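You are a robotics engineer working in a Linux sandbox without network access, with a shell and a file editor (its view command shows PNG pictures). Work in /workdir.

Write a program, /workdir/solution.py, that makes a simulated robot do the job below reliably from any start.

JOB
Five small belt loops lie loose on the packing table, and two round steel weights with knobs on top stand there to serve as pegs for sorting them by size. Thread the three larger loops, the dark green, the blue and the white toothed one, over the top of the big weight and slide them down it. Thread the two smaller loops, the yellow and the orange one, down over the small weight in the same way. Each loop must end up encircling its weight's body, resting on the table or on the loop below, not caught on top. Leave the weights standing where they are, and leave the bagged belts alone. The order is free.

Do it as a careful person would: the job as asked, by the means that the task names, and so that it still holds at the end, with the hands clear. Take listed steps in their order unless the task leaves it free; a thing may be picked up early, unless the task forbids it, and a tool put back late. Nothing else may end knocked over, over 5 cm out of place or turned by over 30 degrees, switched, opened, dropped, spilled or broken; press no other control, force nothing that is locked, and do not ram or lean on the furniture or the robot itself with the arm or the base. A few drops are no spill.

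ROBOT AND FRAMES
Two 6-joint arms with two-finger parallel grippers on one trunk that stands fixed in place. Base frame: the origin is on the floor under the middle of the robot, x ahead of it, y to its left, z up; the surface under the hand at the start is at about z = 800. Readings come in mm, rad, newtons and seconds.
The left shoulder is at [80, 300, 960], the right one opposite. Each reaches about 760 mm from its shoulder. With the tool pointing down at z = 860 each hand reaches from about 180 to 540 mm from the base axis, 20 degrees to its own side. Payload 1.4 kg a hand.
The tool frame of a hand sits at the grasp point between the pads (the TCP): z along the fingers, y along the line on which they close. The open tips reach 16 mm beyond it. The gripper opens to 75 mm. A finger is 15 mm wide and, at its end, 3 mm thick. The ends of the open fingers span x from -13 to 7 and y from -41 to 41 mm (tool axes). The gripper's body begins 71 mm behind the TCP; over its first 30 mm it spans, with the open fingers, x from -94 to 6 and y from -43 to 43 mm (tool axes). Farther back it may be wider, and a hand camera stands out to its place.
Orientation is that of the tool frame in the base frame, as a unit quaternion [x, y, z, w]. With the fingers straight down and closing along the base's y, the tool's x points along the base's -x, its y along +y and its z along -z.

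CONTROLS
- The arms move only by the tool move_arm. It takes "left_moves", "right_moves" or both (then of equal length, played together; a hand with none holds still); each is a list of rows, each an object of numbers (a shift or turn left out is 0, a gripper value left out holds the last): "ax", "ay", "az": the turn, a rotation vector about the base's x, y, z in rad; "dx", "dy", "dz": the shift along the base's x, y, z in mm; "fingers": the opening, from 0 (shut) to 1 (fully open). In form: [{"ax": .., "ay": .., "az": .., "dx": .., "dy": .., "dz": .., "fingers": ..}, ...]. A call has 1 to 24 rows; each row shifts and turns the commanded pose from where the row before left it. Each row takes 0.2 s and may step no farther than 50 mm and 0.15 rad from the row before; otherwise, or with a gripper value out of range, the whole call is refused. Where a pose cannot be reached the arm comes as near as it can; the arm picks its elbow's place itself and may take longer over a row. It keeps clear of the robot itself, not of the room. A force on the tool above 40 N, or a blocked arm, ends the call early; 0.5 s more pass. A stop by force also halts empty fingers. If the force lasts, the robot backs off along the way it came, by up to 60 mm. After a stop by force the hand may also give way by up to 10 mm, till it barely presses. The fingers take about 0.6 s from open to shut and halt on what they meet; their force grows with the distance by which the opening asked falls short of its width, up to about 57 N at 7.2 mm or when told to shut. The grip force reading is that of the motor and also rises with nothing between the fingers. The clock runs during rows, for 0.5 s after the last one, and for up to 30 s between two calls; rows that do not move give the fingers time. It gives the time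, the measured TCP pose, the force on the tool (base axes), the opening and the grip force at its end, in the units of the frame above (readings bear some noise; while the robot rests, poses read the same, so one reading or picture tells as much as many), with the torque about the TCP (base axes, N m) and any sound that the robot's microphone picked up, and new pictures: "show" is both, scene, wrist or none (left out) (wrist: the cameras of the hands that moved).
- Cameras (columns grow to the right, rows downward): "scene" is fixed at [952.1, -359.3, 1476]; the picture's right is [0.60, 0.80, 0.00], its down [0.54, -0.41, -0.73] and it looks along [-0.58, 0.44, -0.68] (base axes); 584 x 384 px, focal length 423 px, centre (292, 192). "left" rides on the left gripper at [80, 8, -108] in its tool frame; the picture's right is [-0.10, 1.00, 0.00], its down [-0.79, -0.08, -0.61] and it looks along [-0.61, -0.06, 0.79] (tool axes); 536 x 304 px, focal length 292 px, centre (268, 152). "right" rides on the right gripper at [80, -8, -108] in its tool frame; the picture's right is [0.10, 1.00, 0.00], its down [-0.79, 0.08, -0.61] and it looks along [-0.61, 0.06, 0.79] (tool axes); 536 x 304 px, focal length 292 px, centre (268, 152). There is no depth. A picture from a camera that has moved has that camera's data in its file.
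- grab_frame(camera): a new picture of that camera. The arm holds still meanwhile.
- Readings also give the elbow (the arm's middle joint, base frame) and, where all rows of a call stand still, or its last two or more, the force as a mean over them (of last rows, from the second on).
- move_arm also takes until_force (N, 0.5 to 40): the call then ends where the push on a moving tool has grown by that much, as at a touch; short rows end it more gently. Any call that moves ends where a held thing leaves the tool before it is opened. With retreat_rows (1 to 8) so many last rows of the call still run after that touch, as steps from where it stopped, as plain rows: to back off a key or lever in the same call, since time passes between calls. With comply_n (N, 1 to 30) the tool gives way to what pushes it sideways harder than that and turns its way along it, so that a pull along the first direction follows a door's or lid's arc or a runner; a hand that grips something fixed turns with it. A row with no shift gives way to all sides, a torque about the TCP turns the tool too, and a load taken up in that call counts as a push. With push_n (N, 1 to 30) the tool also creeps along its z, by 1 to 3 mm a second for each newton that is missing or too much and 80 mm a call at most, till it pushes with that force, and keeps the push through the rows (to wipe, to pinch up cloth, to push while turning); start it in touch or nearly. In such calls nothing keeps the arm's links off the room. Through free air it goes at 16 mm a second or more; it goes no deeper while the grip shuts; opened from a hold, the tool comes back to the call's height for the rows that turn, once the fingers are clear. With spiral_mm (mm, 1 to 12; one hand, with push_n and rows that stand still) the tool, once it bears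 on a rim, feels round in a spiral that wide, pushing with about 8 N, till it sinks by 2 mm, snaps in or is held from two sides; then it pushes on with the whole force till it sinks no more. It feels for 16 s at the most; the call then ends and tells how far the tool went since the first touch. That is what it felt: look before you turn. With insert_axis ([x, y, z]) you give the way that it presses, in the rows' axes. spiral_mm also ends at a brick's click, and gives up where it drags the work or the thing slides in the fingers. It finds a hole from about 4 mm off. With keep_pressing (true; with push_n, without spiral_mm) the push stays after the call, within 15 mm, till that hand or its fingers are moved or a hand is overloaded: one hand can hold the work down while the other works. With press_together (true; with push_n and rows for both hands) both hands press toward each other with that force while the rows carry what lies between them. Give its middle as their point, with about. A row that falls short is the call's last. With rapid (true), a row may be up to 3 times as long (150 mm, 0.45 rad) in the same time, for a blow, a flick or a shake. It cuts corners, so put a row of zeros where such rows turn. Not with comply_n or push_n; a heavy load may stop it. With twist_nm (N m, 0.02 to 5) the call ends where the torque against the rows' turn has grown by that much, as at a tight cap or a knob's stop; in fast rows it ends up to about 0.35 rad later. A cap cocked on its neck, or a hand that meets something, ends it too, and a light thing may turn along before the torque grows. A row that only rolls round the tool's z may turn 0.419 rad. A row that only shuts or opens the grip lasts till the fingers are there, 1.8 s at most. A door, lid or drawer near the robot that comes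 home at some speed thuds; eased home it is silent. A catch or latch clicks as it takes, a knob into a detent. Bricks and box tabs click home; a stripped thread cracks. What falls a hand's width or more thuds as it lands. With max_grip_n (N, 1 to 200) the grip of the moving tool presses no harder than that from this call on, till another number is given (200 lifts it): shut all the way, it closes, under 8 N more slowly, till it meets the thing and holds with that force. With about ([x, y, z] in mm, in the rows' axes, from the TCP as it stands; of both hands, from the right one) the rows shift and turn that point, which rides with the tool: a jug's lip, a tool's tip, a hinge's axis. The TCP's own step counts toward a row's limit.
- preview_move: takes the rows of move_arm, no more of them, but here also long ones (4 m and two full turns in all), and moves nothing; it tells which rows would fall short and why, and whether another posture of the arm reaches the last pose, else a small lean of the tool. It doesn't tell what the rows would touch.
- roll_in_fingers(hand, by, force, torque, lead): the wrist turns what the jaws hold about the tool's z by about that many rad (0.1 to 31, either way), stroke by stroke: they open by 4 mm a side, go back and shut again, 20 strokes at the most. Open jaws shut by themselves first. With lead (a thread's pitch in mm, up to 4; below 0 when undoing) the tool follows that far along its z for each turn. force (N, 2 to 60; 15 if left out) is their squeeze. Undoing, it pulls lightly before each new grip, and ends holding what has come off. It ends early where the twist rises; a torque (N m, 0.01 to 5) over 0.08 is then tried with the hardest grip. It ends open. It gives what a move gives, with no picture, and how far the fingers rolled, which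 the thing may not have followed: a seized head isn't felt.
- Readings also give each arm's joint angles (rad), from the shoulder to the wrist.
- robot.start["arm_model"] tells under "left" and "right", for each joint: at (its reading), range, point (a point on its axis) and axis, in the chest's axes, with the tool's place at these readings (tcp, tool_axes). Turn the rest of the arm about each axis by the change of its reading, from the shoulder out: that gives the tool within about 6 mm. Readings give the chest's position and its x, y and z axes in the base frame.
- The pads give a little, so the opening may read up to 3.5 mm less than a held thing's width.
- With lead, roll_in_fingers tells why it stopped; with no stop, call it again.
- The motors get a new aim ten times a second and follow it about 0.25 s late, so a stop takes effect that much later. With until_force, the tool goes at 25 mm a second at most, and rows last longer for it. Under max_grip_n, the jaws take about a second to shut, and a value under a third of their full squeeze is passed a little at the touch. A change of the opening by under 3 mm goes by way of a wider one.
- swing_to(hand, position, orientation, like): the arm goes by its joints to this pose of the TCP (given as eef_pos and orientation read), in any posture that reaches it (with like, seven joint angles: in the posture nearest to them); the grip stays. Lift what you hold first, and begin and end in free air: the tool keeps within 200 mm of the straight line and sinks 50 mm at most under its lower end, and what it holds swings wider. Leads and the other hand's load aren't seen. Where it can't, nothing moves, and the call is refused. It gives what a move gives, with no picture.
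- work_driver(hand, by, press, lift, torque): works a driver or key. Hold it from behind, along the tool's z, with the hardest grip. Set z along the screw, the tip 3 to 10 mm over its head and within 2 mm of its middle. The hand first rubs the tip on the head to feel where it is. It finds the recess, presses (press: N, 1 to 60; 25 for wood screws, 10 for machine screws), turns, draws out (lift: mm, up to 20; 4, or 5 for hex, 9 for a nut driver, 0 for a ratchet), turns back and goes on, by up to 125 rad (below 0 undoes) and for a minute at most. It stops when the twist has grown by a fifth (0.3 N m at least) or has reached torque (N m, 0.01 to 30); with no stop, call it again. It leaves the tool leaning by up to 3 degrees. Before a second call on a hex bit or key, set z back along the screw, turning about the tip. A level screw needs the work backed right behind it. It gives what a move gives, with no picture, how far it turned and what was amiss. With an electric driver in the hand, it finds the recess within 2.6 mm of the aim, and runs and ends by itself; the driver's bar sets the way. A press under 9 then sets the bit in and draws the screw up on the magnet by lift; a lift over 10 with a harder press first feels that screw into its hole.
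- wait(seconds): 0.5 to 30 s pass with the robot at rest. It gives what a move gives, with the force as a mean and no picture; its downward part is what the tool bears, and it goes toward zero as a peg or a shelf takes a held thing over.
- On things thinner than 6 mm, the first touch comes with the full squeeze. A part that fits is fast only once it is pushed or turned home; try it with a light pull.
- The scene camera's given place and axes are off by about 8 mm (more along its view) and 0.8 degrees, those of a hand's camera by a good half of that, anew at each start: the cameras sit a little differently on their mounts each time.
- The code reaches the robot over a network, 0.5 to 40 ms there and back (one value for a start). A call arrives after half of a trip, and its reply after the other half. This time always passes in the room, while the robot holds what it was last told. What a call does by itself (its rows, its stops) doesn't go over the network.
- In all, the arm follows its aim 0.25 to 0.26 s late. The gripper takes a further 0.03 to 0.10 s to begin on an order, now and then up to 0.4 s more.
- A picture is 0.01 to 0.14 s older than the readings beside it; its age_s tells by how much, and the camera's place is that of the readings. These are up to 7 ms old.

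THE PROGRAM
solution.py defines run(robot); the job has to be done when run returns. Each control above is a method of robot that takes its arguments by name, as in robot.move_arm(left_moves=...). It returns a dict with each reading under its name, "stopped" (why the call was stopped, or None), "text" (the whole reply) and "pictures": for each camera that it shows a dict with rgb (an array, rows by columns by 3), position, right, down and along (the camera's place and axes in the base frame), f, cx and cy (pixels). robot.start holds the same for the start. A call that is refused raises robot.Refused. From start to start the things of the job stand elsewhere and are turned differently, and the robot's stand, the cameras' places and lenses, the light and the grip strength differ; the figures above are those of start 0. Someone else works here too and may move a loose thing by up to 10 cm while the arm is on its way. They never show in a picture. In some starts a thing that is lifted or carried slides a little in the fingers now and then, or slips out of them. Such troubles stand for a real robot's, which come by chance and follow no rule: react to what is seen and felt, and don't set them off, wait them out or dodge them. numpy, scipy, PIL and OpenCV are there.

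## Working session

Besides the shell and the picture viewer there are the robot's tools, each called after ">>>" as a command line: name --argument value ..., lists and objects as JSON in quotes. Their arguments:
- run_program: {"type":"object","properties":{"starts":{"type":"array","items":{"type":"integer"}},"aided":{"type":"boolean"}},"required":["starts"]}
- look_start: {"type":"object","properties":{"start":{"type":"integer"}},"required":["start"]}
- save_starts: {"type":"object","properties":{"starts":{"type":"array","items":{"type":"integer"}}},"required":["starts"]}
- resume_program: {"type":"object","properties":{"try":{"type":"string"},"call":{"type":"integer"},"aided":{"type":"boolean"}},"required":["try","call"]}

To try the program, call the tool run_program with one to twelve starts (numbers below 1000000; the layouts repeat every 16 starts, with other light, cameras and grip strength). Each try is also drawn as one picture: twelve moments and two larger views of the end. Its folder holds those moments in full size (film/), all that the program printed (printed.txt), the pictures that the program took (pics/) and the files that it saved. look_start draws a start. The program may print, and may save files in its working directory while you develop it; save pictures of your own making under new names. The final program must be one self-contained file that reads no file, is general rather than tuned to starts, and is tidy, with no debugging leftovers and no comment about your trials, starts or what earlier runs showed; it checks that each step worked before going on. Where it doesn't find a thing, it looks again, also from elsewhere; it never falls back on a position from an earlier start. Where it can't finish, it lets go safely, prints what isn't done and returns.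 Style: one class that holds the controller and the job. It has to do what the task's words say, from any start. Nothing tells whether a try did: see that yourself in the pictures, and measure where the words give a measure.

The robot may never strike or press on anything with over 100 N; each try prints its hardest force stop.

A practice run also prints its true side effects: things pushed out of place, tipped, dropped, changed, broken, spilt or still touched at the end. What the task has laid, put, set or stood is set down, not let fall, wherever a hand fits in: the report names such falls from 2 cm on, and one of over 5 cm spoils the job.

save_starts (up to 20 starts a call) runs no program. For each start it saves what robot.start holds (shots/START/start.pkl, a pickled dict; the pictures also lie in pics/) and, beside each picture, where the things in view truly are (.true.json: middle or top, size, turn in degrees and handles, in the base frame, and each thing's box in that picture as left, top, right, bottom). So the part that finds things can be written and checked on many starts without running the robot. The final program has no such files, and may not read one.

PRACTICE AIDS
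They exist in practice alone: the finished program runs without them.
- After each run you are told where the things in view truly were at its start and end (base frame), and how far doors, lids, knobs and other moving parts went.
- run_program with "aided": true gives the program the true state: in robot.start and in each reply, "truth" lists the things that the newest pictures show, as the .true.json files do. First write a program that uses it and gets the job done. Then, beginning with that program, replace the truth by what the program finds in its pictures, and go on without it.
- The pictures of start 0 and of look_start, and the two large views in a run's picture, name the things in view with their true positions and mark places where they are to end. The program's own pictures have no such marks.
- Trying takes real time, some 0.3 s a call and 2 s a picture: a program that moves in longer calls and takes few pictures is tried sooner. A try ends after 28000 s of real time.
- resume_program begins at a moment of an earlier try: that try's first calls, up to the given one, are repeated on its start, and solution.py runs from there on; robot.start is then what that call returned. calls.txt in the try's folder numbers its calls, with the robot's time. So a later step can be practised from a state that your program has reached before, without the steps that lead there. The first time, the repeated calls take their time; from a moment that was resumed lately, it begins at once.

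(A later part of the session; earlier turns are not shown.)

```bash
cd /workdir && ls && wc -l src/*.py && cat src/a_head.py
```

```text
__pycache__
dev
pics
runs
shots
solution.py
src
start0
view
  136 src/a_head.py
  280 src/b_vision.py
  134 src/c_arm.py
  431 src/d_job.py
    4 src/z_tail.py
  985 total
"""Sort five belt loops onto two check weights.

Each loop is pinched by its wall, carried over its weight and lowered under
the hand camera, which sees loop and weight together. Lengths are in mm, poses
are 4 x 4 matrices, and a thing's frame lies in the middle of its underside.
"""
import cv2
import numpy as np
from numpy.linalg import inv, norm
from scipy.spatial.transform import Rotation

TABLE = 800.0
HANDS = {"left": 1, "right": -1}

# The loops in the order of work: outer half axes, height, wall thickness, how much of the
# visible hole is not to be counted on, hue in degrees, and the weight that each goes on.
LOOPS = {
    "blue": dict(axes=(45, 45), height=15.5, wall=2.3, sag=5.7, hue=212, weight="big"),
    "white": dict(axes=(45, 45), height=16.0, wall=3.7, sag=5.2, hue=215, weight="big"),
    "orange": dict(axes=(27, 27), height=7.6, wall=2.3, sag=3.3, hue=22, weight="small"),
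    "yellow": dict(axes=(30, 30), height=11.8, wall=2.3, sag=3.7, hue=48, weight="small"),
    "green": dict(axes=(41.5, 24.7), height=12.6, wall=2.3, sag=0.7, hue=140, weight="big"),
}
# Radius and height of the rims of a weight: foot, shoulder, neck and knob.
RIMS = np.array([(28.9, 1.5), (28.9, 42.4), (27.3, 44.1), (11.2, 44.6), (11.2, 57.2),
                 (18.7, 57.3), (18.7, 64.3), (17.0, 66.0)])
WEIGHTS = {name: dict(axes=(28.9 * scale,) * 2, height=66 * scale, shoulder=44.1 * scale,
                      knob=18.7 * scale, rims=RIMS * scale)
           for name, scale in (("big", 1.0), ("small", 0.585))}
THINGS = {**LOOPS, **WEIGHTS}

UP = np.array([0.0, 0.0, 1.0])
DOWN = np.diag([-1.0, 1.0, -1.0, 1.0])
TIP = np.array([7.0, 0.0, 16.0])    # the corner of the fingertips that is lowest when the tool leans
PAD = np.array([1.0, 0.0, 12.0])    # the point of the pads that takes a loop's wall
DEPTH = 8.0                         # how far the fingertips reach down the wall
GAPE = 30.0                         # opening with which the fingers straddle a wall
EASE = 5.0                          # by how much they open to let go
OPEN = 75.0
TRAVEL = TABLE + 86                 # height at which the tool and its load pass over everything
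LEANS = np.radians([0, 6, 12, 18, 24, 30, 35, 40, 44, 47])
NEVER = 1000.0                      # cost of what cannot be done
PATIENCE = 7                        # setbacks after which a loop is given up

JOINTS = [0, 1, 3, 4, 5, 6]
# How far a joint's command runs ahead of it against friction, turning up and down; a first guess.
LEAD = np.array([[2.5, 13, 8, 5, 4, 4.5], [-2.5, -17, -8, -6, -4, -4.5]]) / 1000


def rigid(shift=(0, 0, 0), turn=(0, 0, 0)):
    """Pose, or stack of poses, from shifts and rotation vectors."""
    shift, turn = np.broadcast_arrays(np.array(shift, float), np.array(turn, float))
    pose = np.tile(np.eye(4), shift.shape[:-1] + (1, 1))
    matrices = Rotation.from_rotvec(np.array(turn).reshape(-1, 3)).as_matrix()
    pose[..., :3, :3] = matrices.reshape(shift.shape + (3,))
    pose[..., :3, 3] = shift
    return pose


def offset(pose, origin):
    """Shift and rotation vector, in base axes, that lead from origin to pose."""
    turn = pose[..., :3, :3] @ origin[..., :3, :3].swapaxes(-1, -2)
    turn = Rotation.from_matrix(turn.reshape(-1, 3, 3)).as_rotvec().reshape(turn.shape[:-1])
    return np.concatenate([pose[..., :3, 3] - origin[..., :3, 3], turn], axis=-1)


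def displaced(pose, change):
    """The pose shifted and turned about its own origin: the inverse of offset."""
    change = np.asarray(change, float)
    result = rigid(turn=change[..., 3:]) @ pose
    result[..., :3, 3] = pose[..., :3, 3] + change[..., :3]
    return result


def apply(pose, points):
    return points @ pose[..., :3, :3].swapaxes(-1, -2) + pose[..., None, :3, 3]


def flat(spot, yaw=0.0, height=0.0):
    """Level pose, or stack of poses, over a spot of the table."""
    shift = np.array(spot, float)[..., [0, 1, 1]] * (1, 1, 0) + np.multiply.outer(TABLE + height, UP)
    return rigid(shift, np.multiply.outer(yaw, UP))


def leaning(lean):
    """Tool poses whose fingers point down and, by these angles, along x."""
    return rigid(turn=np.multiply.outer(lean, (0, -1, 0))) @ DOWN


def heading(pose):
    """The angle of a pose about the vertical; for a tool, the way that it leans."""
    return np.arctan2(-pose[..., 0, 1], pose[..., 1, 1])


def tilt(pose):
    return np.arccos(np.minimum(np.abs(pose[..., 2, 2]), 1))


def lattice(*coordinates):
    return np.stack(np.meshgrid(*coordinates, indexing="ij"), axis=-1).reshape(-1, len(coordinates))


def ramp(value, low, high):
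    return np.clip((value - low) / (high - low), 0, 1)


def sample(image, pixels):
    """Bilinear samples of an image at a two-dimensional array of (column, row) pairs."""
    return cv2.remap(image, pixels.astype(np.float32), None, cv2.INTER_LINEAR)


class Setback(Exception):
    """A step did not work out; the message tells how."""


class LoopSorter:
    """The controller of both arms and the job."""

    def __init__(self, robot):
        self.robot, self.start, self.reading = robot, robot.start, robot.start
        self.random = np.random.default_rng(0)
        self.command = {hand: self.measured(hand) for hand in HANDS}
        self.lead = {hand: LEAD.copy() for hand in HANDS}
        self.fix = {hand: np.zeros(6) for hand in HANDS}    # from the tool as read to the tool as seen
        self.doubt = dict.fromkeys(HANDS, 16.0)             # how far off that still may be
        self.parked = set()
        self.place = {}                                     # pose of each thing that has been found
        self.last = {}                                      # where each that was lost was last seen
        self.threaded = []
        self.held = None                                    # name of the loop in the fingers
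        self.holder = None
        self.grasp = None                                   # its pose in the tool's frame
        self.attempts = 0                                   # tries at threading that are left to this grip
        self.moves = dict.fromkeys(LOOPS, 0)                # how often each loop was set aside
        self.setbacks = dict.fromkeys(LOOPS, 0)
```

```bash
cd /workdir && cat src/b_vision.py src/c_arm.py
```

```text
    # ---------------------------------------------------------------- shapes

    @staticmethod
    def distance(name, points):
        """Rough signed distance from points, in a thing's frame, to that thing."""
        thing = THINGS[name]
        x, y, z = np.moveaxis(points, -1, 0)
        if name in WEIGHTS:
            beside = np.hypot(x, y) - np.interp(z, thing["rims"][:, 1], thing["rims"][:, 0])
            over_body = np.maximum(np.hypot(x, y) - thing["axes"][0], z - thing["shoulder"])
            beside = np.where(z > thing["shoulder"], np.minimum(beside, over_body), beside)
        else:
            a, b = thing["axes"]
            scale = np.hypot(x / a, y / b) + 1e-9
            outside = (scale - 1) * scale / (np.hypot(x / a ** 2, y / b ** 2) + 1e-9 / b)
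            beside = np.maximum(outside, -outside - thing["wall"])
        return np.maximum(beside, np.maximum(z - thing["height"], -z))

    @staticmethod
    def thickness(up):
        """Thickness of a finger at this distance from its end."""
        return 3 + 0.4 * up + 0.3 * np.maximum(up - 20, 0)

    def hull(self, opening, whole=True):
        """Points on the fingers and, if whole, on the gripper's body and camera; tool frame."""
        up, along, side, depth = lattice(np.arange(0, 70, 4.0), np.linspace(0, 1, 5), (-1, 1), (0, 1)).T
        fingers = np.c_[TIP[0] - along * (15 + 0.8 * up),
                        side * (opening / 2 + depth * self.thickness(up)), TIP[2] - up]
        body = lattice(np.linspace(-94, 6, 4), np.linspace(-45, 45, 4), (-71, -105, -140))
        camera = lattice((35, 65, 98), (-28, 0, 28), (-100, -125))
        return np.r_[fingers, body, camera] if whole else fingers

    @staticmethod
    def rim(name, inset=0.0):
        """Points round a loop's underside, in its frame."""
        angle = np.radians(np.arange(0, 360, 10))
        return np.c_[np.c_[np.cos(angle), np.sin(angle)] * np.subtract(LOOPS[name]["axes"], inset), 0 * angle]

    @staticmethod
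    def contour(name, eye):
        """Edge points of a thing seen from eye, in its frame.

        Rows hold the point, a point farther along the edge, a point on the edge's coloured
        side, and the cue that marks this side: 0 none, 1 the hue, 2 the hue or the dark lining.
        """
        thing = THINGS[name]
        a, b = thing["axes"]

        def at(angle, inset, z):
            return np.c_[(a - inset) * np.cos(angle), (b - inset) * np.sin(angle), z + 0 * angle]

        if name in WEIGHTS:
            rims = [(a - r, z, 0, 0, (0, 0)) for r, z in thing["rims"]]
            flank, flank_cue = thing["rims"][1, 1], 0
        else:
            flank, wall = thing["height"], thing["wall"]
            if name == "white":
                inset, cues, flank_cue = wall, [(0, -1), (-1, 0), (0, 1), (-1, 1)], 0
            else:
                inset, cues, flank_cue = wall / 2, [(1, -1), (-1, 2), (1, -1), (-1, 2)], 1
            rims = [(d, z, inset, abs(z - 1.2), cue) for (d, z), cue in
                    zip([(0, 0), (0, flank), (wall, flank), (wall, 0)], cues)]
        rows = []
        for inset, z, marked_inset, marked_z, (near_cue, far_cue) in rims:
            count = int(np.clip(60 * (a - inset) / a, 24, 60))
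            angle = (np.arange(count) + 0.5) * 2 * np.pi / count
            point, ahead = at(angle, inset, z), at(angle + 0.02, inset, z)
            cue = np.where(np.cross(ahead - point, eye - point)[:, 2] < 0, near_cue, far_cue)
            rows.append(np.c_[point, ahead, at(angle, marked_inset, marked_z), cue][cue >= 0])
        half = np.arccos(min(1, 1 / np.hypot(eye[0] / a, eye[1] / b)))
        z = np.linspace(0.15, 0.85, max(2, int(8 * flank / a))) * flank
        for side in (-half, half):
            angle = np.arctan2(eye[1] / b, eye[0] / a) + side + 0 * z
            rows.append(np.c_[at(angle, 0, z), at(angle, 0, z + 1), at(angle, 1, z), flank_cue + 0 * z])
        return np.vstack(rows)

    # ---------------------------------------------------------------- seeing

    def view(self, picture, hand=None):
        """A picture in the table's white, with the best known pose of its camera."""
        rgb = picture["rgb"].astype(np.float32)
        grey = rgb.mean(axis=2)
        plain = (np.ptp(rgb, axis=2) < 0.2 * (grey + 20)) & (grey >= np.percentile(grey, 55))
        image = cv2.GaussianBlur(rgb / np.median(rgb[plain], axis=0), (0, 0), 0.7)
        pose = rigid(picture["position"])
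        axes = np.c_[picture["right"], picture["down"], picture["along"]]
        pose[:3, :3] = Rotation.from_matrix(axes).as_matrix()
        view = dict(image=image, hsv=cv2.cvtColor(image, cv2.COLOR_RGB2HSV), pose=pose, hand=hand,
                    f=picture["f"], centre=np.array([picture["cx"], picture["cy"]]) - 0.5,
                    near=pose[2, 3] < TABLE + 300)
        if hand:
            view["tool"] = self.tool(hand)
            view["pose"] = view["tool"] @ inv(self.measured(hand)) @ pose
        return view

    @staticmethod
    def project(view, points):
        local = apply(inv(view["pose"]), points)
        return view["f"] * local[..., :2] / np.maximum(local[..., 2:], 1) + view["centre"]

    @staticmethod
    def cues(view, name):
        """Two maps: where the picture has the thing's hue, and where that or a dark lining."""
        if name not in view:
            hue, saturation, value = cv2.split(view["hsv"])
            tint = 0 * hue
            if name in LOOPS:
                away = np.abs((hue - LOOPS[name]["hue"] + 180) % 360 - 180)
                pale = 0.15 if view["near"] else 0.07
                tint = ramp(saturation, pale, 2.3 * pale) * ramp(value, 0.1, 0.2) * ramp(away, 24, 12)
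            view[name] = np.dstack([tint, np.maximum(tint, ramp(value, 0.42, 0.25))])
        return view[name]

    def outline(self, view, name, pose, occlusion=True):
        """Visible edge points of a thing: base points, pixels, outward normals and cues."""
        eye = view["pose"][:3, 3]
        rows = self.contour(name, apply(inv(pose), eye[None])[0])
        points, ahead, marked = (apply(pose, rows[:, i:i + 3]) for i in (0, 3, 6))
        pixels = self.project(view, points)
        normals = (self.project(view, ahead) - pixels)[:, ::-1] * (1, -1)
        normals /= norm(normals, axis=1, keepdims=True) + 1e-9
        normals[((self.project(view, marked) - pixels) * normals).sum(axis=1) > 0] *= -1
        toward = (eye - points) / norm(eye - points, axis=1, keepdims=True)
        rays = points[:, None] + toward[:, None] * np.arange(1.5, 110, 0.9)[:, None]
        seen = self.distance(name, apply(inv(pose), rays)).min(axis=1) > -0.3
        if occlusion:
            size = view["image"].shape[1::-1]
            seen &= ((pixels > 4) & (pixels < np.subtract(size, 5))).all(axis=1)
            rays = points[:, None] + toward[:, None] * np.arange(1.5, 190, 2)[:, None]
            for other, place in self.place.items():
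                if other != name and norm(rays[:, ::4] - place[:3, 3], axis=2).min() < 75:
                    seen &= self.distance(other, apply(inv(place), rays)).min(axis=1) > 0.6
        if occlusion and view["hand"]:
            rays = eye - toward[:, None] * np.minimum(
                np.arange(30, 160, 2.0), norm(eye - points, axis=1)[:, None])[..., None]
            x, y, z = np.moveaxis(apply(inv(view["tool"]), rays), -1, 0)
            up, out = TIP[2] + 3 - z, np.abs(y) - self.opening(view["hand"]) / 2
            finger = (out > -3) & (out < self.thickness(up) + 2) | (up > 80)
            seen &= ~(finger & (up > 0) & (x < TIP[0] + 3) & (x > -8 - up)).any(axis=1)
        return points[seen], pixels[seen], normals[seen], rows[seen, 9].astype(int)

    def edges(self, view, name, pixels, normals, cue, reach):
        """For each outline point, the offset to the fitting edge within reach, and its weight."""
        steps = np.arange(-reach - 2.5, reach + 2.6, 0.5)
        lines = pixels[:, None] + normals[:, None] * steps[:, None]
        across = 1.5 * (normals[:, ::-1] * (1, -1))[:, None]
        colour, mark = (sum(sample(image, lines + side * across) for side in (-1, 0, 1)) / 3
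                        for image in (view["image"], self.cues(view, name)))
        each, steps = np.arange(len(pixels)), steps[5:-5]
        mark = mark[each, :, np.maximum(cue - 1, 0)]
        rise = np.maximum(mark[:, :-10], mark[:, 3:-7]) - mark[:, 10:]
        gate = np.where(cue[:, None] > 0, ramp(rise, 0.15, 0.65), 1)
        trend = colour[:, 8:] - colour[:, :-8]
        trend /= np.sqrt(3) * norm(trend, axis=2, keepdims=True) + 1e-6
        slope = np.maximum(((colour[:, 5:-3] - colour[:, 3:-5]) * trend).sum(axis=2), 0)
        before, middle, after = slope[:, :-2], slope[:, 1:-1], slope[:, 2:]
        strength = np.where(cue[:, None] > 0, middle, np.sqrt(np.minimum(middle, 0.08)))
        merit = gate * strength * (middle > before) * (middle >= after) * np.exp(-(steps / reach) ** 2)
        best = each, merit.argmax(axis=1)
        bend = np.minimum(before[best] - 2 * middle[best] + after[best], -1e-9)
        shift = steps[best[1]] + np.clip(0.25 * (before[best] - after[best]) / bend, -0.5, 0.5)
        weight = np.where(cue > 0, ramp(middle[best], 0.015, 0.055), ramp(middle[best], 0.005, 0.02))
        return shift, weight * gate[best] * (merit[best] > 0)

    def refine(self, view, name, pose, prior, spread, reaches):
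        """Pull a thing's outline onto the edges; gives the pose and the share that fits."""
        for reach in reaches:
            points, pixels, normals, cue = self.outline(view, name, pose)
            if len(points) < 30:
                return pose, 0.0
            shift, weight = self.edges(view, name, pixels, normals, cue, reach)
            trust = weight * np.where(cue > 0, 1, 0.6 * (reach < 6))
            pull = np.stack([((self.project(view, points + 0.1 * axis) - pixels) * normals).sum(axis=1)
                             for axis in np.eye(3)], axis=1) / 0.1
            jacobian = np.c_[pull, np.cross(points - pose[:3, 3], pull)]
            change = np.zeros(6)
            for _ in range(8):
                rest = shift - jacobian @ change
                weighted = jacobian.T * trust / (1 + (rest / (0.4 * reach)) ** 2)
                change = np.linalg.solve(weighted @ jacobian + np.diag(spread ** -2),
                                         weighted @ shift - offset(pose, prior) / spread ** 2)
            pose = displaced(pose, change)
        slack = np.where((name == "white") & (cue > 0), 2.0, 1.2)
        return pose, float((weight * np.exp(-(rest / slack) ** 2)).sum() / (len(points) + 10))

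    def search(self, view, name, prior, spread):
        """The few shifts of the prior pose at which the outline runs best along edges."""
        points, _, normals, cue = self.outline(view, name, prior, occlusion=False)
        pixel = norm(prior[:3, 3] - view["pose"][:3, 3]) / view["f"]
        tint, lined = cv2.split(self.cues(view, name))
        if name in LOOPS:
            points, normals = points[cue > 0], normals[cue > 0]
            blur = float(np.clip(1.5 / pixel, 1, 3))
            nearby = cv2.dilate(tint, np.ones((int(20 / pixel) + 1,) * 2))
            field = cv2.GaussianBlur(tint if name == "white" else lined * nearby, (0, 0), blur)
        else:
            field = view["image"].mean(axis=2)
        slopes = np.dstack([cv2.Sobel(field, -1, 1, 0), cv2.Sobel(field, -1, 0, 1)]) / 8
        if name in WEIGHTS:
            foreign = np.maximum(lined, ramp(view["hsv"][..., 1], 0.2, 0.35))
            slopes *= 1 - cv2.dilate(foreign, np.ones((5, 5)))[..., None]
        shifts = self.random.standard_normal((6000, 3)) * spread[:3]
        slopes = sample(slopes, self.project(view, points + shifts[:, None]))
        along = (slopes * normals).sum(axis=2)
        if name in LOOPS:
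            score = np.clip(-5 * blur * along, 0, 1).mean(axis=1)
        else:
            score = (along ** 2 / ((slopes ** 2).sum(axis=2) + 0.008 ** 2)).mean(axis=1)
        score -= 0.005 * ((shifts / spread[:3]) ** 2).sum(axis=1)
        centres, found = self.project(view, prior[:3, 3] + shifts), []
        for _ in range(3):
            best = score.argmax()
            found.append(rigid(shifts[best]) @ prior)
            score[norm(centres - centres[best], axis=1) < 4] = -np.inf
        return found

    def match(self, view, name, prior, spread):
        """Best pose of a thing near the prior one, and the share of its outline that fits."""
        spread = np.array(spread, float)
        pixel = norm(prior[:3, 3] - view["pose"][:3, 3]) / view["f"]
        reaches = (3, 2, 2, 1.5) if name in WEIGHTS or pixel > 1.2 else (12, 8, 5, 3, 2, 1.5)
        fits = [self.refine(view, name, pose, prior, spread, reaches)
                for pose in [prior] + self.search(view, name, prior, spread)]
        return max(fits, key=lambda fit: fit[1] - 0.003 * norm(offset(fit[0], prior) / spread) ** 2)

    def bare(self, view):
        """Map of where the picture shows nothing but table."""
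        _, saturation, value = cv2.split(view["hsv"])
        return ramp(saturation, 0.25, 0.12) * ramp(value, 0.45, 0.65)

    def taken(self, name, spots):
        """Whether another thing, which could pass for this one, is known to be at these spots."""
        alike = [other for other in self.place if other not in (name, self.held, *self.threaded)
                 and (name in WEIGHTS or {name, other} == {"white", "blue"})]
        return sum(norm(spots[..., :2] - self.place[other][:2, 3], axis=-1)
                   < THINGS[other]["axes"][0] + 10 for other in alike) > np.zeros(spots.shape[:-1])

    def candidates(self, view, name):
        """The spots of the table that have most of a thing's colour, the likeliest first."""
        thing, cell = THINGS[name], 4.0
        grid = np.stack(np.meshgrid(np.arange(180, 880, cell), np.arange(-560, 560, cell),
                                    [TABLE + thing["height"] / 2]), axis=-1)[:, :, 0]
        pixels = self.project(view, grid)
        bare = sample(self.bare(view), pixels)
        if name in LOOPS:
            likeness = sample(self.cues(view, name), pixels)[..., 0]
        else:
            _, saturation, value = cv2.split(sample(view["hsv"], pixels))
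            level = cv2.morphologyEx(value, cv2.MORPH_CLOSE, np.ones((35, 35)))
            likeness = ramp(value / (level + 1e-3), 0.92, 0.7) * ramp(value, 0.25, 0.4)
            likeness *= ramp(saturation, 0.25, 0.12)
        size = thing["axes"][0] / cell
        inside = sample(np.ones_like(view["hsv"][..., 0]), pixels)
        around = (cv2.GaussianBlur(bare, (0, 0), size + 4)
                  / (cv2.GaussianBlur(inside, (0, 0), size + 4) + 1e-3))
        score = cv2.GaussianBlur(likeness, (0, 0), 0.8 * size) * ramp(around, 0.5, 0.8)
        too_far = norm(grid - view["pose"][:3, 3], axis=-1) > (430 if view["hand"] else np.inf)
        score[self.taken(name, grid) | too_far] = 0
        spots, floor = [], max(0.01, 0.25 * score.max())
        while score.max() > floor:
            spots.append(grid.reshape(-1, 3)[score.argmax()])
            score[norm(grid - spots[-1], axis=-1) < thing["axes"][0] + 20] = 0
        return spots

    def discover(self, view, name):
        """Look for a thing all over the table and note its place; tells whether it was found."""
        lift, lean = (8, 0.04) if view["hand"] else (4, 0.01)
        spread = [14, 14, lift, lean, lean, 0.3 if name == "green" else 1e-3]
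        best = None, 0.0
        last = [self.last[name][:3, 3]] if name in WEIGHTS and name in self.last else []
        for spot in last + self.candidates(view, name):
            for yaw in np.arange(0, np.pi, np.pi / 6) if name == "green" else [0]:
                fit = self.match(view, name, flat(spot, yaw), spread)
                if fit[1] > best[1] and not self.taken(name, fit[0][:3, 3]):
                    best = fit
            if best[1] > 0.63:
                break
        if best[1] > 0.45:
            self.place[name] = flat(best[0][:3, 3], heading(best[0]))
        return best[1] > 0.45

    # ---------------------------------------------------------------- arms

    def measured(self, hand):
        turn = Rotation.from_quat(self.reading[hand + "_orientation"]).as_rotvec()
        return rigid(self.reading[hand + "_eef_pos"], turn)

    def tool(self, hand):
        return displaced(self.measured(hand), self.fix[hand])

    def opening(self, hand):
        return self.reading[hand + "_opening"]

    def forward(self, hand, angles):
        """Tool poses and Jacobians for rows of joint angles."""
        model = self.start["arm_model"][hand]
        pose, lines = rigid(np.tile(self.start["chest position"], (len(angles), 1))), []
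        for joint, angle in zip(JOINTS, angles.T):
            point, axis = np.array(model["point"][joint]), np.array(model["axis"][joint])
            pose = pose @ rigid(point, np.outer(angle - model["at"][joint], axis / norm(axis)))
            lines.append((pose[:, :3, 3], pose[:, :3, :3] @ axis))
            pose = pose @ rigid(-point)
        pose = pose @ rigid(model["tcp"], Rotation.from_matrix(model["tool_axes"]).inv().as_rotvec())
        return pose, np.dstack([np.c_[np.cross(axis, pose[:, :3, 3] - point), axis] for point, axis in lines])

    def solve(self, hand, poses, margin=0.06):
        """Joint angles for a stack of poses as read, and by how much these are missed."""
        model, scale = self.start["arm_model"][hand], np.array([1, 1, 1, 80, 80, 80])
        low, high = (np.array(model["range"])[JOINTS] + (margin, -margin)).T
        low[2] += 0.35 + 2 * margin
        angles = np.tile(np.array(model["at"])[JOINTS], (len(poses), 1))
        for _ in range(40):
            reached, jacobian = self.forward(hand, angles)
            error, jacobian = offset(poses, reached) * scale, jacobian * scale[:, None]
            beyond = angles - np.clip(angles, low, high)
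            wall = 1e6 * (beyond != 0)
            damping = (30 + 30 * norm(error, axis=1)[:, None] + wall)[:, None] * np.eye(6)
            pull = np.einsum("nij,ni->nj", jacobian, error) - wall * beyond
            step = np.linalg.solve(jacobian.swapaxes(1, 2) @ jacobian + damping, pull[..., None])[..., 0]
            angles += step / np.maximum(1, 3 * norm(step, axis=1))[:, None]
            if np.abs(step).max() < 1e-5:
                break
        return angles, norm(offset(poses, self.forward(hand, angles)[0]) * scale, axis=1)

    def bearing(self, hand, spot):
        """Direction from the arm's first joint to a spot."""
        base = np.add(self.start["arm_model"][hand]["point"][0], self.start["chest position"])
        return np.arctan2(spot[..., 1] - base[1], spot[..., 0] - base[0])

    def play(self, hand, rows, **options):
        """Send rows to one arm, and notice when they were cut short or the load is gone."""
        for first in range(0, len(rows), 24):
            self.reading = self.robot.move_arm(**{hand + "_moves": rows[first:first + 24]}, **options)
            if self.reading["stopped"]:
                self.command[hand] = self.measured(hand)
            if hand == self.holder:
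                self.place[self.held] = self.tool(hand) @ self.grasp
                if self.opening(hand) < 0.4:
                    name, self.held, self.holder = self.held, None, None
                    self.forget(name)
                    raise Setback(f"the {name} loop is no longer in the fingers")
            if self.reading["stopped"]:
                raise Setback(self.reading["stopped"])

    def grip(self, hand, opening):
        self.play(hand, [{"fingers": min(1.0, opening / OPEN)}, {"dx": 0.0}])

    def move(self, hand, goal, step=30.0, opening=None, touching=False):
        """Take the tool straight to a pose, leading each joint by its friction.

        Gives the shift that is still missing. Moves that touch nothing teach the leads.
        """
        start = self.measured(hand)
        change = offset(displaced(goal, -self.fix[hand]), start)
        count = int(max(norm(change[:3]), 350 * norm(change[3:])) / step) + 1
        path = self.solve(hand, displaced(start, np.outer(np.linspace(0, 1, count + 1), change)), 0.05)[0]
        path[0], commanded = self.solve(hand, np.array([start, self.command[hand]]), -0.1)[0]
        leads, ways = [np.clip(commanded - path[0], *self.lead[hand][::-1])], np.zeros(6)
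        for turn in np.diff(path, axis=0):
            ways = np.where(np.abs(turn) > 5e-4 / count, np.sign(turn), ways)
            leads.append(np.select([ways > 0, ways < 0], self.lead[hand], leads[-1]))
        rows = []
        for aim in self.forward(hand, (path + leads)[1:])[0]:
            row = offset(aim, self.command[hand])
            parts = int(max(norm(row[:3]) / 48, norm(row[3:]) / 0.14)) + 1
            rows += [dict(zip(("dx", "dy", "dz", "ax", "ay", "az"), map(float, row / parts)))] * parts
            self.command[hand] = aim
        if opening is not None:
            rows[0] = dict(rows[0], fingers=min(1.0, opening / OPEN))
        self.parked.discard(hand)
        self.doubt[hand] = np.hypot(self.doubt[hand], 0.02 * norm(change[:3]) + 5 * norm(change[3:]))
        self.play(hand, rows + [{"dx": 0.0}])
        if not touching:
            short = path[-1] - self.solve(hand, self.measured(hand)[None], -0.1)[0][0]
            taught = self.lead[hand] + 0.2 * short * np.array([ways > 0, ways < 0])
            self.lead[hand] = np.clip(taught, LEAD - 0.02, LEAD + 0.02)
        return goal[:3, 3] - self.tool(hand)[:3, 3]

    def settle(self, hand, goal, sideways, vertical):
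        """Correct the tool's place until it is that near to a pose."""
        for _ in range(6):
            missing = (goal - self.tool(hand))[:3, 3]
            if norm(missing[:2]) < sideways and abs(missing[2]) < vertical:
                return
            self.move(hand, goal, step=8.0)

    def raised(self, hand, pose):
        """The tool's pose, lifted where need be so that it and its load are at travel height."""
        points = self.hull(OPEN)
        if hand == self.holder:
            points = np.r_[points, apply(self.grasp, self.rim(self.held))]
        return rigid(UP * max(0.0, TRAVEL - apply(pose, points)[:, 2].min())) @ pose

    def rise(self, hand):
        pose = self.tool(hand)
        if self.raised(hand, pose)[2, 3] > pose[2, 3] + 6:
            self.move(hand, self.raised(hand, pose), step=12.0)

    def travel(self, hand, goal, opening=None):
        """Go over everything to a pose, or to the travel height above it."""
        for other in HANDS:
            if other != hand:
                self.park(other)
        self.rise(hand)
        if norm(self.move(hand, self.raised(hand, goal), opening=opening)) > 40:
            raise Setback(f"the {hand} hand did not get where it was sent")

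    def park(self, hand):
        """Take a hand out of the other's way and out of the scene camera's view of the table."""
        if hand not in self.parked:
            side = HANDS[hand]
            self.rise(hand)
            self.move(hand, flat((300, 380 * side), 0.3 * side, 150) @ DOWN)
            self.parked.add(hand)
```

```bash
cd /workdir && cat src/d_job.py src/z_tail.py
```

```text
    # ---------------------------------------------------------------- finding things

    def snapshot(self, hand):
        self.play(hand, [{"dx": 0.0}], show="wrist")
        return self.view(self.reading["pictures"][hand], hand)

    def scene(self):
        return self.view(self.robot.grab_frame(camera="scene")["pictures"]["scene"])

    def follow(self, view, name, slack):
        """Find a resting thing near its known place, and correct the hand's pose by it.

        The hand takes as much of the difference as its doubt allows, the thing the rest.
        """
        hand, known = view["hand"], self.place[name]
        doubt = self.doubt[hand] * np.array([1, 1, 0.6, 0.004, 0.004, 0])
        loose = (slack, slack, 0, 0, 0, 0.012 * slack + 0.03 if name == "green" else 1e-3)
        seen, share = self.match(view, name, known, doubt + loose)
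        if share < 0.42 or self.taken(name, seen[:3, 3]):
            return False
        if norm((seen - known)[:2, 3]) > 42:
            doubt[:2] = 0
        self.place[name] = displaced(seen, np.clip(offset(known, seen), -2.5 * doubt, 2.5 * doubt))
        if name in WEIGHTS:
            self.place[name] = flat(self.place[name][:3, 3])
        correction = self.place[name] @ inv(seen)
        view["pose"], view["tool"] = correction @ view["pose"], correction @ view["tool"]
        self.fix[hand], self.doubt[hand] = offset(view["tool"], self.measured(hand)), 2.0
        if self.held:
            self.place[self.held] = view["tool"] @ self.grasp
        return True

    def follow_held(self, view):
        """Measure how the held loop sits in the fingers."""
        name = self.held
        for shift, turn in ((5, 0.06), (10, 0.25)):
            spread = [shift] * 3 + [turn, turn, 1.5 * turn if name == "green" else 1e-3]
            seen, share = self.match(view, name, self.place[name], spread)
            if share > 0.45:
                self.place[name], self.grasp = seen, inv(view["tool"]) @ seen
                return
        raise Setback(f"the {name} loop is not seen in the fingers")

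    def follow_others(self, view, name):
        """Bring the places of the loose things around one thing up to date."""
        for other, place in self.place.items():
            near = norm(place[:2, 3] - self.place[name][:2, 3]) < 170
            if near and other not in (name, self.held, *self.threaded):
                whole = len(self.outline(view, other, place, occlusion=False)[0])
                if len(self.outline(view, other, place)[0]) > 0.5 * whole:
                    spread = (15, 15, 2, 0.01, 0.01, 0.1 if other == "green" else 1e-3)
                    seen, share = self.match(view, other, place, spread)
                    if share > 0.55 and not self.taken(other, seen[:3, 3]):
                        self.place[other] = rigid((seen - place)[:3, 3] * (1, 1, 0)) @ place

    def vantage(self, hand, spot, lift=0.0):
        """The most upright pose from which the hand's camera has a clear view of a spot."""
        back = 30 + (80 + 1.4 * lift) * np.sin(LEANS) + 0.5 * lift
        aside = (45 + 65 * np.sin(LEANS)) * (np.sign(self.grasp[1, 3]) if hand == self.holder else 0)
        over = flat(spot, self.bearing(hand, spot), TRAVEL - TABLE + lift)
        poses = over @ rigid(np.c_[-back, aside, 0 * back]) @ leaning(LEANS) @ rigid(-TIP)
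        cost = self.solve(hand, displaced(poses, -self.fix[hand]), 0.1)[1] + 10 * LEANS
        if hand == self.holder:
            cost -= 60 * (poses @ self.grasp)[:, 2, 2] + 10 * LEANS
        return poses[cost.argmin()]

    def inspect(self, hand, name):
        """Take the hand's camera to a thing, and after it if it has been moved."""
        for lift in (0, 40, 0):
            known = self.place[name]
            self.travel(hand, self.vantage(hand, known[:3, 3], lift), None if self.held else OPEN)
            view = self.snapshot(hand)
            if self.held:
                self.follow_held(view)
            if self.follow(view, name, slack=8):
                self.follow_others(view, name)
                return view
            self.forget(name)
            if not (self.discover(view, name) or self.discover(self.scene(), name)):
                self.place[name] = known
        self.forget(name)
        raise Setback(f"the {name} {'loop' if name in LOOPS else 'weight'} is not where it was")

    def forget(self, name):
        if name in self.place:
            self.last[name] = self.place.pop(name)

    def survey(self, names):
        """Find those of the things whose place is unknown: in the scene, else with the hands."""
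        spots = [(hand, np.array([x, y * side])) for y in (100, 300) for x in (450, 640)
                 for hand, side in HANDS.items()]
        for hand, spot in [(None, None)] + spots:
            if all(name in self.place for name in names):
                return
            if hand:
                self.travel(hand, self.vantage(hand, spot, lift=90), OPEN)
            else:
                for each in HANDS:
                    self.park(each)
            view = self.snapshot(hand) if hand else self.scene()
            for name in THINGS:
                if name not in self.place:
                    self.discover(view, name)
        if not all(name in self.place for name in names):
            raise Setback("not found: " + ", ".join(name for name in names if name not in self.place))

    # ---------------------------------------------------------------- planning

    def clearance(self, points, names):
        """Least distance from each set of points to these things."""
        return np.min([self.distance(name, apply(inv(self.place[name]), points)).min(axis=-1)
                       for name in names] + [np.full(points.shape[:-2], 100.0)], axis=0)

    def effort(self, hand, poses, ignored, rise):
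        """Cost of working at tool poses, and that much above them: reach, lean and room."""
        twist = np.abs((heading(poses) - self.bearing(hand, poses[..., :3, 3]) + np.pi) % (2 * np.pi) - np.pi)
        cost, fair = np.full(twist.shape, NEVER), twist < 1.45
        poses = poses[fair]
        angles, miss = self.solve(hand, displaced(rigid(UP * rise) @ poses, -self.fix[hand]), 0.1)
        points = apply(poses, self.hull(GAPE))
        room = self.clearance(points, [name for name in self.place if name not in ignored])
        cost[fair] = (np.degrees(tilt(poses)) + 15 * twist[fair] ** 2
                      + 30 * ramp(angles[:, 2], 1.05, 0.5) + 25 * miss + 0.7 * np.maximum(12 - room, 0) ** 2
                      + NEVER * ((miss > 4) | (room < -1) | (points[..., 2].min(axis=1) < TABLE - 4)))
        return cost

    @staticmethod
    def pinches(name):
        """Tool poses that pinch a loop's wall, in its frame, by lean, side and way round it."""
        loop, normal = LOOPS[name], np.radians(np.arange(0, 360, 10))
        a, b = np.subtract(loop["axes"], loop["wall"] / 2 + loop["sag"])
        wall = np.c_[a * a * np.cos(normal), b * b * np.sin(normal), 0 * normal]
        wall /= np.hypot(a * np.cos(normal), b * np.sin(normal))[:, None]
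        tools = leaning(LEANS)
        tools[:, 0, 3] = -tools[:, 0, :3] @ PAD
        tools[:, 2, 3] = loop["height"] - DEPTH - tools[:, 2, :3] @ TIP
        sides = rigid(wall, np.multiply.outer([normal - np.pi / 2, normal + np.pi / 2], UP))
        return sides @ tools[:, None, None]

    def drop_effort(self, hand, name, spot, pinches):
        """Loop poses at a spot, or on its weight if that is None, and their cost with each pinch."""
        ignored, rise, height, yaws = [name], 20, 0, np.radians(np.arange(0, 360, 10))
        if spot is None:
            weight = LOOPS[name]["weight"]
            ignored += [weight, *self.threaded]
            spot, height, rise = self.place[weight][:3, 3], 12, WEIGHTS[weight]["height"] - 4
        poses = flat(spot, yaws, height)
        return poses, self.effort(hand, poses @ pinches[..., None, :, :], ignored, rise)

    def choose(self, name, spot=None):
        """The hand and pinch that best take a loop to a spot, or else onto its weight.

        Also gives the cost, less what the goal would cost with the best grip for it.
        """
        pinches, options, picks, drops = self.pinches(name), [], [], []
        # The oval loop has room for a finger beside the knob only near its ends.
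        beside_knob = np.abs(np.degrees(np.arcsin(np.abs(pinches[..., 1, 1]).round(6))) - 30)
        unfit = 0.3 * beside_knob + NEVER * (beside_knob > 16) if name == "green" and spot is None else 0
        for hand in HANDS:
            pick = self.effort(hand, self.place[name] @ pinches, [name], 20)
            drop = self.drop_effort(hand, name, spot, pinches[:, :, 0])[1].min(axis=-1)
            total = pick + drop[..., None] + unfit + 20 * (self.parked == {hand})
            options.append((total.min(), hand, pinches.reshape(-1, 4, 4)[total.argmin()]))
            picks.append(pick.min())
            drops.append(drop.min())
        cost, hand, pinch = min(options, key=lambda option: option[0])
        if min(picks) >= NEVER or min(drops) >= NEVER:
            raise Setback(f"the {name} loop or its goal is out of reach")
        return hand, pinch, NEVER if cost >= NEVER else cost - 2 * max(min(drops), 25)

    def plan(self, name, aside):
        """Hand and pinch for a loop, and whether it first has to be set aside for a better grip."""
        if not aside:
            hand, pinch, excess = self.choose(name)
            if excess < (50 if name == "green" and not self.moves[name] else NEVER):
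                return hand, pinch, False
        hand, pinch, excess = self.choose(name, self.free_spot(name))
        if excess >= NEVER or self.moves[name] > 4:
            raise Setback(f"there is no way to move the {name} loop")
        return hand, pinch, True

    def free_spot(self, name):
        """A bare spot of the table, away from everything, on the loop's way to its weight."""
        spots = lattice(np.arange(400, 580, 15.0), np.arange(-280, 281, 15.0), [TABLE + 3])
        discs = spots[:, None] + np.concatenate([self.rim("blue") * size for size in (0.1, 0.6, 1.25)])
        view = self.scene()
        cost = 400 * ramp(sample(self.bare(view), self.project(view, discs)).mean(axis=1), 0.97, 0.7)
        for other, place in self.place.items():
            if other != name:
                gap = norm(spots[:, :2] - place[:2, 3], axis=1) - LOOPS[name]["axes"][0]
                gap -= THINGS[other]["axes"][0] + 30 * (other in WEIGHTS)
                cost += 0.5 * np.maximum(30 - gap, 0) ** 2
        middle = np.mean([self.place[each][1, 3] for each in (name, LOOPS[name]["weight"])
                          if each in self.place])
        return spots[(cost + 0.3 * norm(spots[:, :2] - (450, middle), axis=1)).argmin()]

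    def rest_height(self, name):
        """Height at which a loop comes to rest on its weight."""
        weight = LOOPS[name]["weight"]
        if not self.passes(name):
            return WEIGHTS[weight]["shoulder"]
        return sum(LOOPS[other]["height"] for other in self.threaded
                   if other != name and LOOPS[other]["weight"] == weight and self.passes(other))

    @staticmethod
    def passes(name):
        """Whether the loop's hole is wide enough for its weight's body."""
        loop = LOOPS[name]
        return loop["axes"][1] - loop["wall"] > WEIGHTS[loop["weight"]]["axes"][0]

    def descent(self, hand):
        """Stages for the held loop from over the knob down to the release.

        Each is a pose in the weight's frame and the room there is to either side. Lower
        down, the loop shifts toward the fingers to leave the inner one room.
        """
        name, weight, pinch = self.held, LOOPS[self.held]["weight"], inv(self.grasp)
        poses, cost = self.drop_effort(hand, name, None, pinch)
        if cost.min() >= NEVER:
            raise Setback(f"the {weight} weight is out of reach with this grip")
        turn = rigid(turn=heading(poses[cost.argmin()]) * UP)
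        # The fingers are on the wall, which places them better than the camera's mount does.
        pinches = self.pinches(name).reshape(-1, 4, 4)
        pinch[:3, 3] = pinches[norm(offset(pinches, pinch) * np.repeat((1, 100), 3), axis=1).argmin(), :3, 3]
        fingers = apply(turn @ pinch, self.hull(2.0, whole=False))
        hole = apply(turn, self.rim(name, LOOPS[name]["wall"] + LOOPS[name]["sag"]))
        shifts = lattice(np.arange(-8, 8.1, 0.5), np.arange(-8, 8.1, 0.5), [0])
        widest = WEIGHTS[weight]["axes"][0] if self.passes(name) else WEIGHTS[weight]["knob"]
        wall_room = norm((hole + shifts[:, None])[..., :2], axis=2).min(axis=1) - widest
        shifts, wall_room = shifts[wall_room > 0.5], wall_room[wall_room > 0.5]
        walls = apply(self.place[weight], apply(turn, self.rim(name)) + shifts[:, None])
        foreign = [other for other in self.place if LOOPS.get(other, {}).get("weight", other) != weight]

        def best(height):
            finger_room = self.distance(weight, fingers + (shifts + height * UP)[:, None]).min(axis=1)
            room = np.min([wall_room, finger_room, self.clearance(walls + height * UP, foreign)], axis=0)
            index = (room - 0.02 * norm(shifts, axis=1)).argmax()
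            return rigid(shifts[index] + height * UP) @ turn, room[index]

        top, shoulder, low = WEIGHTS[weight]["height"], WEIGHTS[weight]["shoulder"], self.rest_height(name)
        if not self.passes(name):
            pose, room = best(low)
            return [(rigid(UP * height) @ pose, room) for height in (top + 8 - low, 8, 0)]
        heights = np.arange(low + 3, min(low + 12, shoulder - 8) + 0.1)
        release = next((height for height in heights if best(height)[1] >= 2), heights[-1])
        return [best(height) for height in (top + 8, shoulder + 5, release)]

    def encircles(self, name):
        """Whether a loop lies round its weight, as low as it can go."""
        weight = WEIGHTS[LOOPS[name]["weight"]]
        pose = inv(self.place[LOOPS[name]["weight"]]) @ self.place[name]
        axis = apply(inv(pose), pose[None, 2, 3] * UP[None])[0]
        highest = apply(pose, self.rim(name))[:, 2].max()
        limit = weight["shoulder"] + (-3 if self.passes(name) else 9)
        return norm(axis[:2] / LOOPS[name]["axes"]) < 0.5 and highest < limit

    def obstacles(self, name):
        """The other loops that lie where this one has to go down."""
        if not self.passes(name):
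            return []
        weight = self.place[LOOPS[name]["weight"]]
        return [other for other in LOOPS if other != name and other in self.place
                and not (other in self.threaded and self.passes(other))
                and norm((apply(self.place[other], self.rim(other)) - weight[:3, 3])[:, :2], axis=1).min()
                < LOOPS[name]["axes"][0] + 14]

    # ---------------------------------------------------------------- the job

    def pick(self, hand, name, pinch):
        """Pinch a loop's wall and lift it."""
        hover = rigid(UP * (DEPTH + 14)) @ pinch
        self.travel(hand, self.place[name] @ hover, GAPE)
        for _ in range(3):
            self.move(hand, self.place[name] @ hover, step=12.0)
            if not self.follow(self.snapshot(hand), name, slack=3):
                raise Setback(f"the {name} loop is not under the hand")
            if norm((self.place[name] @ hover - self.tool(hand))[:2, 3]) < 12:
                break
        self.settle(hand, self.place[name] @ hover, 3.0, 7.0)
        goal = self.place[name] @ pinch
        height = apply(goal, TIP[None])[0, 2] - TABLE
        if self.place[name][2, 3] < TABLE + 4:
            missing = self.move(hand, rigid(-UP * (height + 10)) @ goal, step=6.0, touching=True)
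            if missing[2] < -21:
                raise Setback(f"the fingers came down on something at the {name} loop")
            goal[2, 3] = self.tool(hand)[2, 3] + height
        self.move(hand, goal, step=6.0, touching=True)
        if height > 2:
            self.settle(hand, goal, 4.0, 2.0)
        self.grip(hand, 0.0)
        if not 0.4 <= self.opening(hand) < 12:
            self.grip(hand, GAPE)
            raise Setback(f"the fingers did not close on the wall of the {name} loop")
        self.held, self.holder, self.grasp = name, hand, inv(pinch)
        if name in self.threaded:
            self.threaded.remove(name)
        self.rise(hand)

    def let_go(self, hand):
        name, self.held, self.holder = self.held, None, None
        self.grip(hand, self.opening(hand) + EASE)
        self.rise(hand)
        return name

    def set_aside(self, spot):
        """Set the held loop down on the table, turned so that its ends are easy to pinch."""
        hand, name = self.holder, self.held
        poses, cost = self.drop_effort(hand, name, spot, inv(self.grasp))
        if name == "green":
            cost += 80 * np.cos(heading(poses) - self.bearing(hand, spot)) ** 2
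        goal = poses[cost.argmin()]
        self.travel(hand, goal @ inv(self.grasp))
        self.move(hand, rigid(UP * 15) @ goal @ inv(self.grasp), step=12.0)
        self.move(hand, rigid(UP * -7) @ goal @ inv(self.grasp), step=6.0, touching=True)
        self.place[name] = flat(self.place[name][:3, 3], heading(self.place[name]))
        self.moves[name] += 1
        self.let_go(hand)

    def lower(self, hand, stages):
        """Lower the held loop stage by stage, looking at each; tells whether it got down."""
        name, weight = self.held, LOOPS[self.held]["weight"]

        def goal(stage, sink=0.0):
            return rigid(-sink * UP) @ self.place[weight] @ stage @ inv(self.grasp)

        for index, (stage, room) in enumerate(stages):
            last = index == len(stages) - 1
            resting = last and not self.passes(name)
            missing = self.move(hand, goal(stage, 4 * resting), 6.0 if index else 10.0, touching=last)
            if index == 1 and missing[2] < -7:
                return False
            for _ in range(4):
                view = self.snapshot(hand)
                self.follow_held(view)
                if not self.follow(view, weight, slack=0.5 if index else 2):
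                    raise Setback(f"the {weight} weight is not under the loop")
                if last:
                    fall = self.place[name][2, 3] - TABLE - self.rest_height(name)
                    return self.encircles(name) and (fall < 18 or not self.attempts)
                error = norm((goal(stage) - self.tool(hand))[:2, 3])
                self.settle(hand, goal(stage), max(1.3, 0.35 * room), 5.0)
                if error < max(3, 0.8 * room):
                    break

    def thread(self):
        """Lower the held loop over its weight, let go and look at the result."""
        hand, name, weight = self.holder, self.held, LOOPS[self.held]["weight"]
        self.inspect(hand, weight)
        if self.obstacles(name):
            self.attempts = 0
            raise Setback(f"another loop lies against the {weight} weight")
        stages = self.descent(hand)
        self.travel(hand, self.place[weight] @ stages[0][0] @ inv(self.grasp))
        if not self.lower(hand, stages):
            raise Setback(f"the {name} loop caught on the {weight} weight")
        self.place[name] = flat(self.place[name][:3, 3], heading(self.place[name]), self.rest_height(name))
        self.threaded.append(name)
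        self.let_go(hand)
        self.verify(hand, name)

    def verify(self, hand, name):
        """Look whether a loop that was put on its weight lies round it, and those below still do."""
        weight = LOOPS[name]["weight"]
        view = self.inspect(hand, weight)
        spread = (4, 4, 4, 0.08, 0.08, 0.1 if name == "green" else 1e-3)
        self.place[name], share = self.match(view, name, self.place[name], spread)
        astray = [other for other in self.threaded if LOOPS[other]["weight"] == weight
                  and (other == name and share < 0.35 or not self.encircles(other))]
        for other in astray:
            self.threaded.remove(other)
            self.forget(other)
        if astray:
            raise Setback(f"not round the {weight} weight: " + ", ".join(astray))

    def fetch(self, name):
        """Pick up a loop, or first one that lies in its way."""
        self.survey([name, LOOPS[name]["weight"]])
        obstacles, aside = self.obstacles(name), False
        if obstacles:
            name = obstacles[0]
            aside = not (self.passes(name) and LOOPS[name]["weight"] in self.place) or self.obstacles(name)
        hand = self.plan(name, aside)[0]
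        self.inspect(hand, name)
        if not aside and self.encircles(name):
            self.threaded.append(name)
            return
        hand, pinch, aside = self.plan(name, aside)
        if hand in self.parked:
            self.inspect(hand, name)
        self.attempts = 0 if aside else 3
        self.pick(hand, name, pinch)

    def advance(self, name):
        """Do the next thing that brings a loop nearer to its weight."""
        if not self.held:
            self.fetch(name)
        elif self.attempts and LOOPS[name]["weight"] in self.place:
            self.attempts -= 1
            self.thread()
        else:
            self.set_aside(self.free_spot(name))

    def report(self):
        for name, loop in LOOPS.items():
            if name not in self.threaded:
                print(f"Not done: the {name} loop is not on the {loop['weight']} weight.")
            elif self.passes(name):
                print(f"Done: the {name} loop lies round the body of the {loop['weight']} weight.")
            else:
                print(f"Not done in full: the {name} loop lies round the neck of the {loop['weight']} "
                      "weight, on its shoulder. Its hole is narrower than the body.")

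    def run(self):
        for _ in range(70):
            waiting = [name for name in LOOPS if name not in self.threaded and self.setbacks[name] < PATIENCE]
            if not (self.held or waiting):
                break
            name = self.held or waiting[0]
            try:
                self.advance(name)
            except (Setback, self.robot.Refused) as setback:
                print(f"Setback: {setback}.")
                self.setbacks[name] += 1
                if not self.held and name not in self.threaded:
                    self.forget(name)
                if self.setbacks[name] % 3 == 0:
                    self.forget(LOOPS[name]["weight"])
        for hand in HANDS:
            self.park(hand)
        self.report()


def run(robot):
    LoopSorter(robot).run()
```

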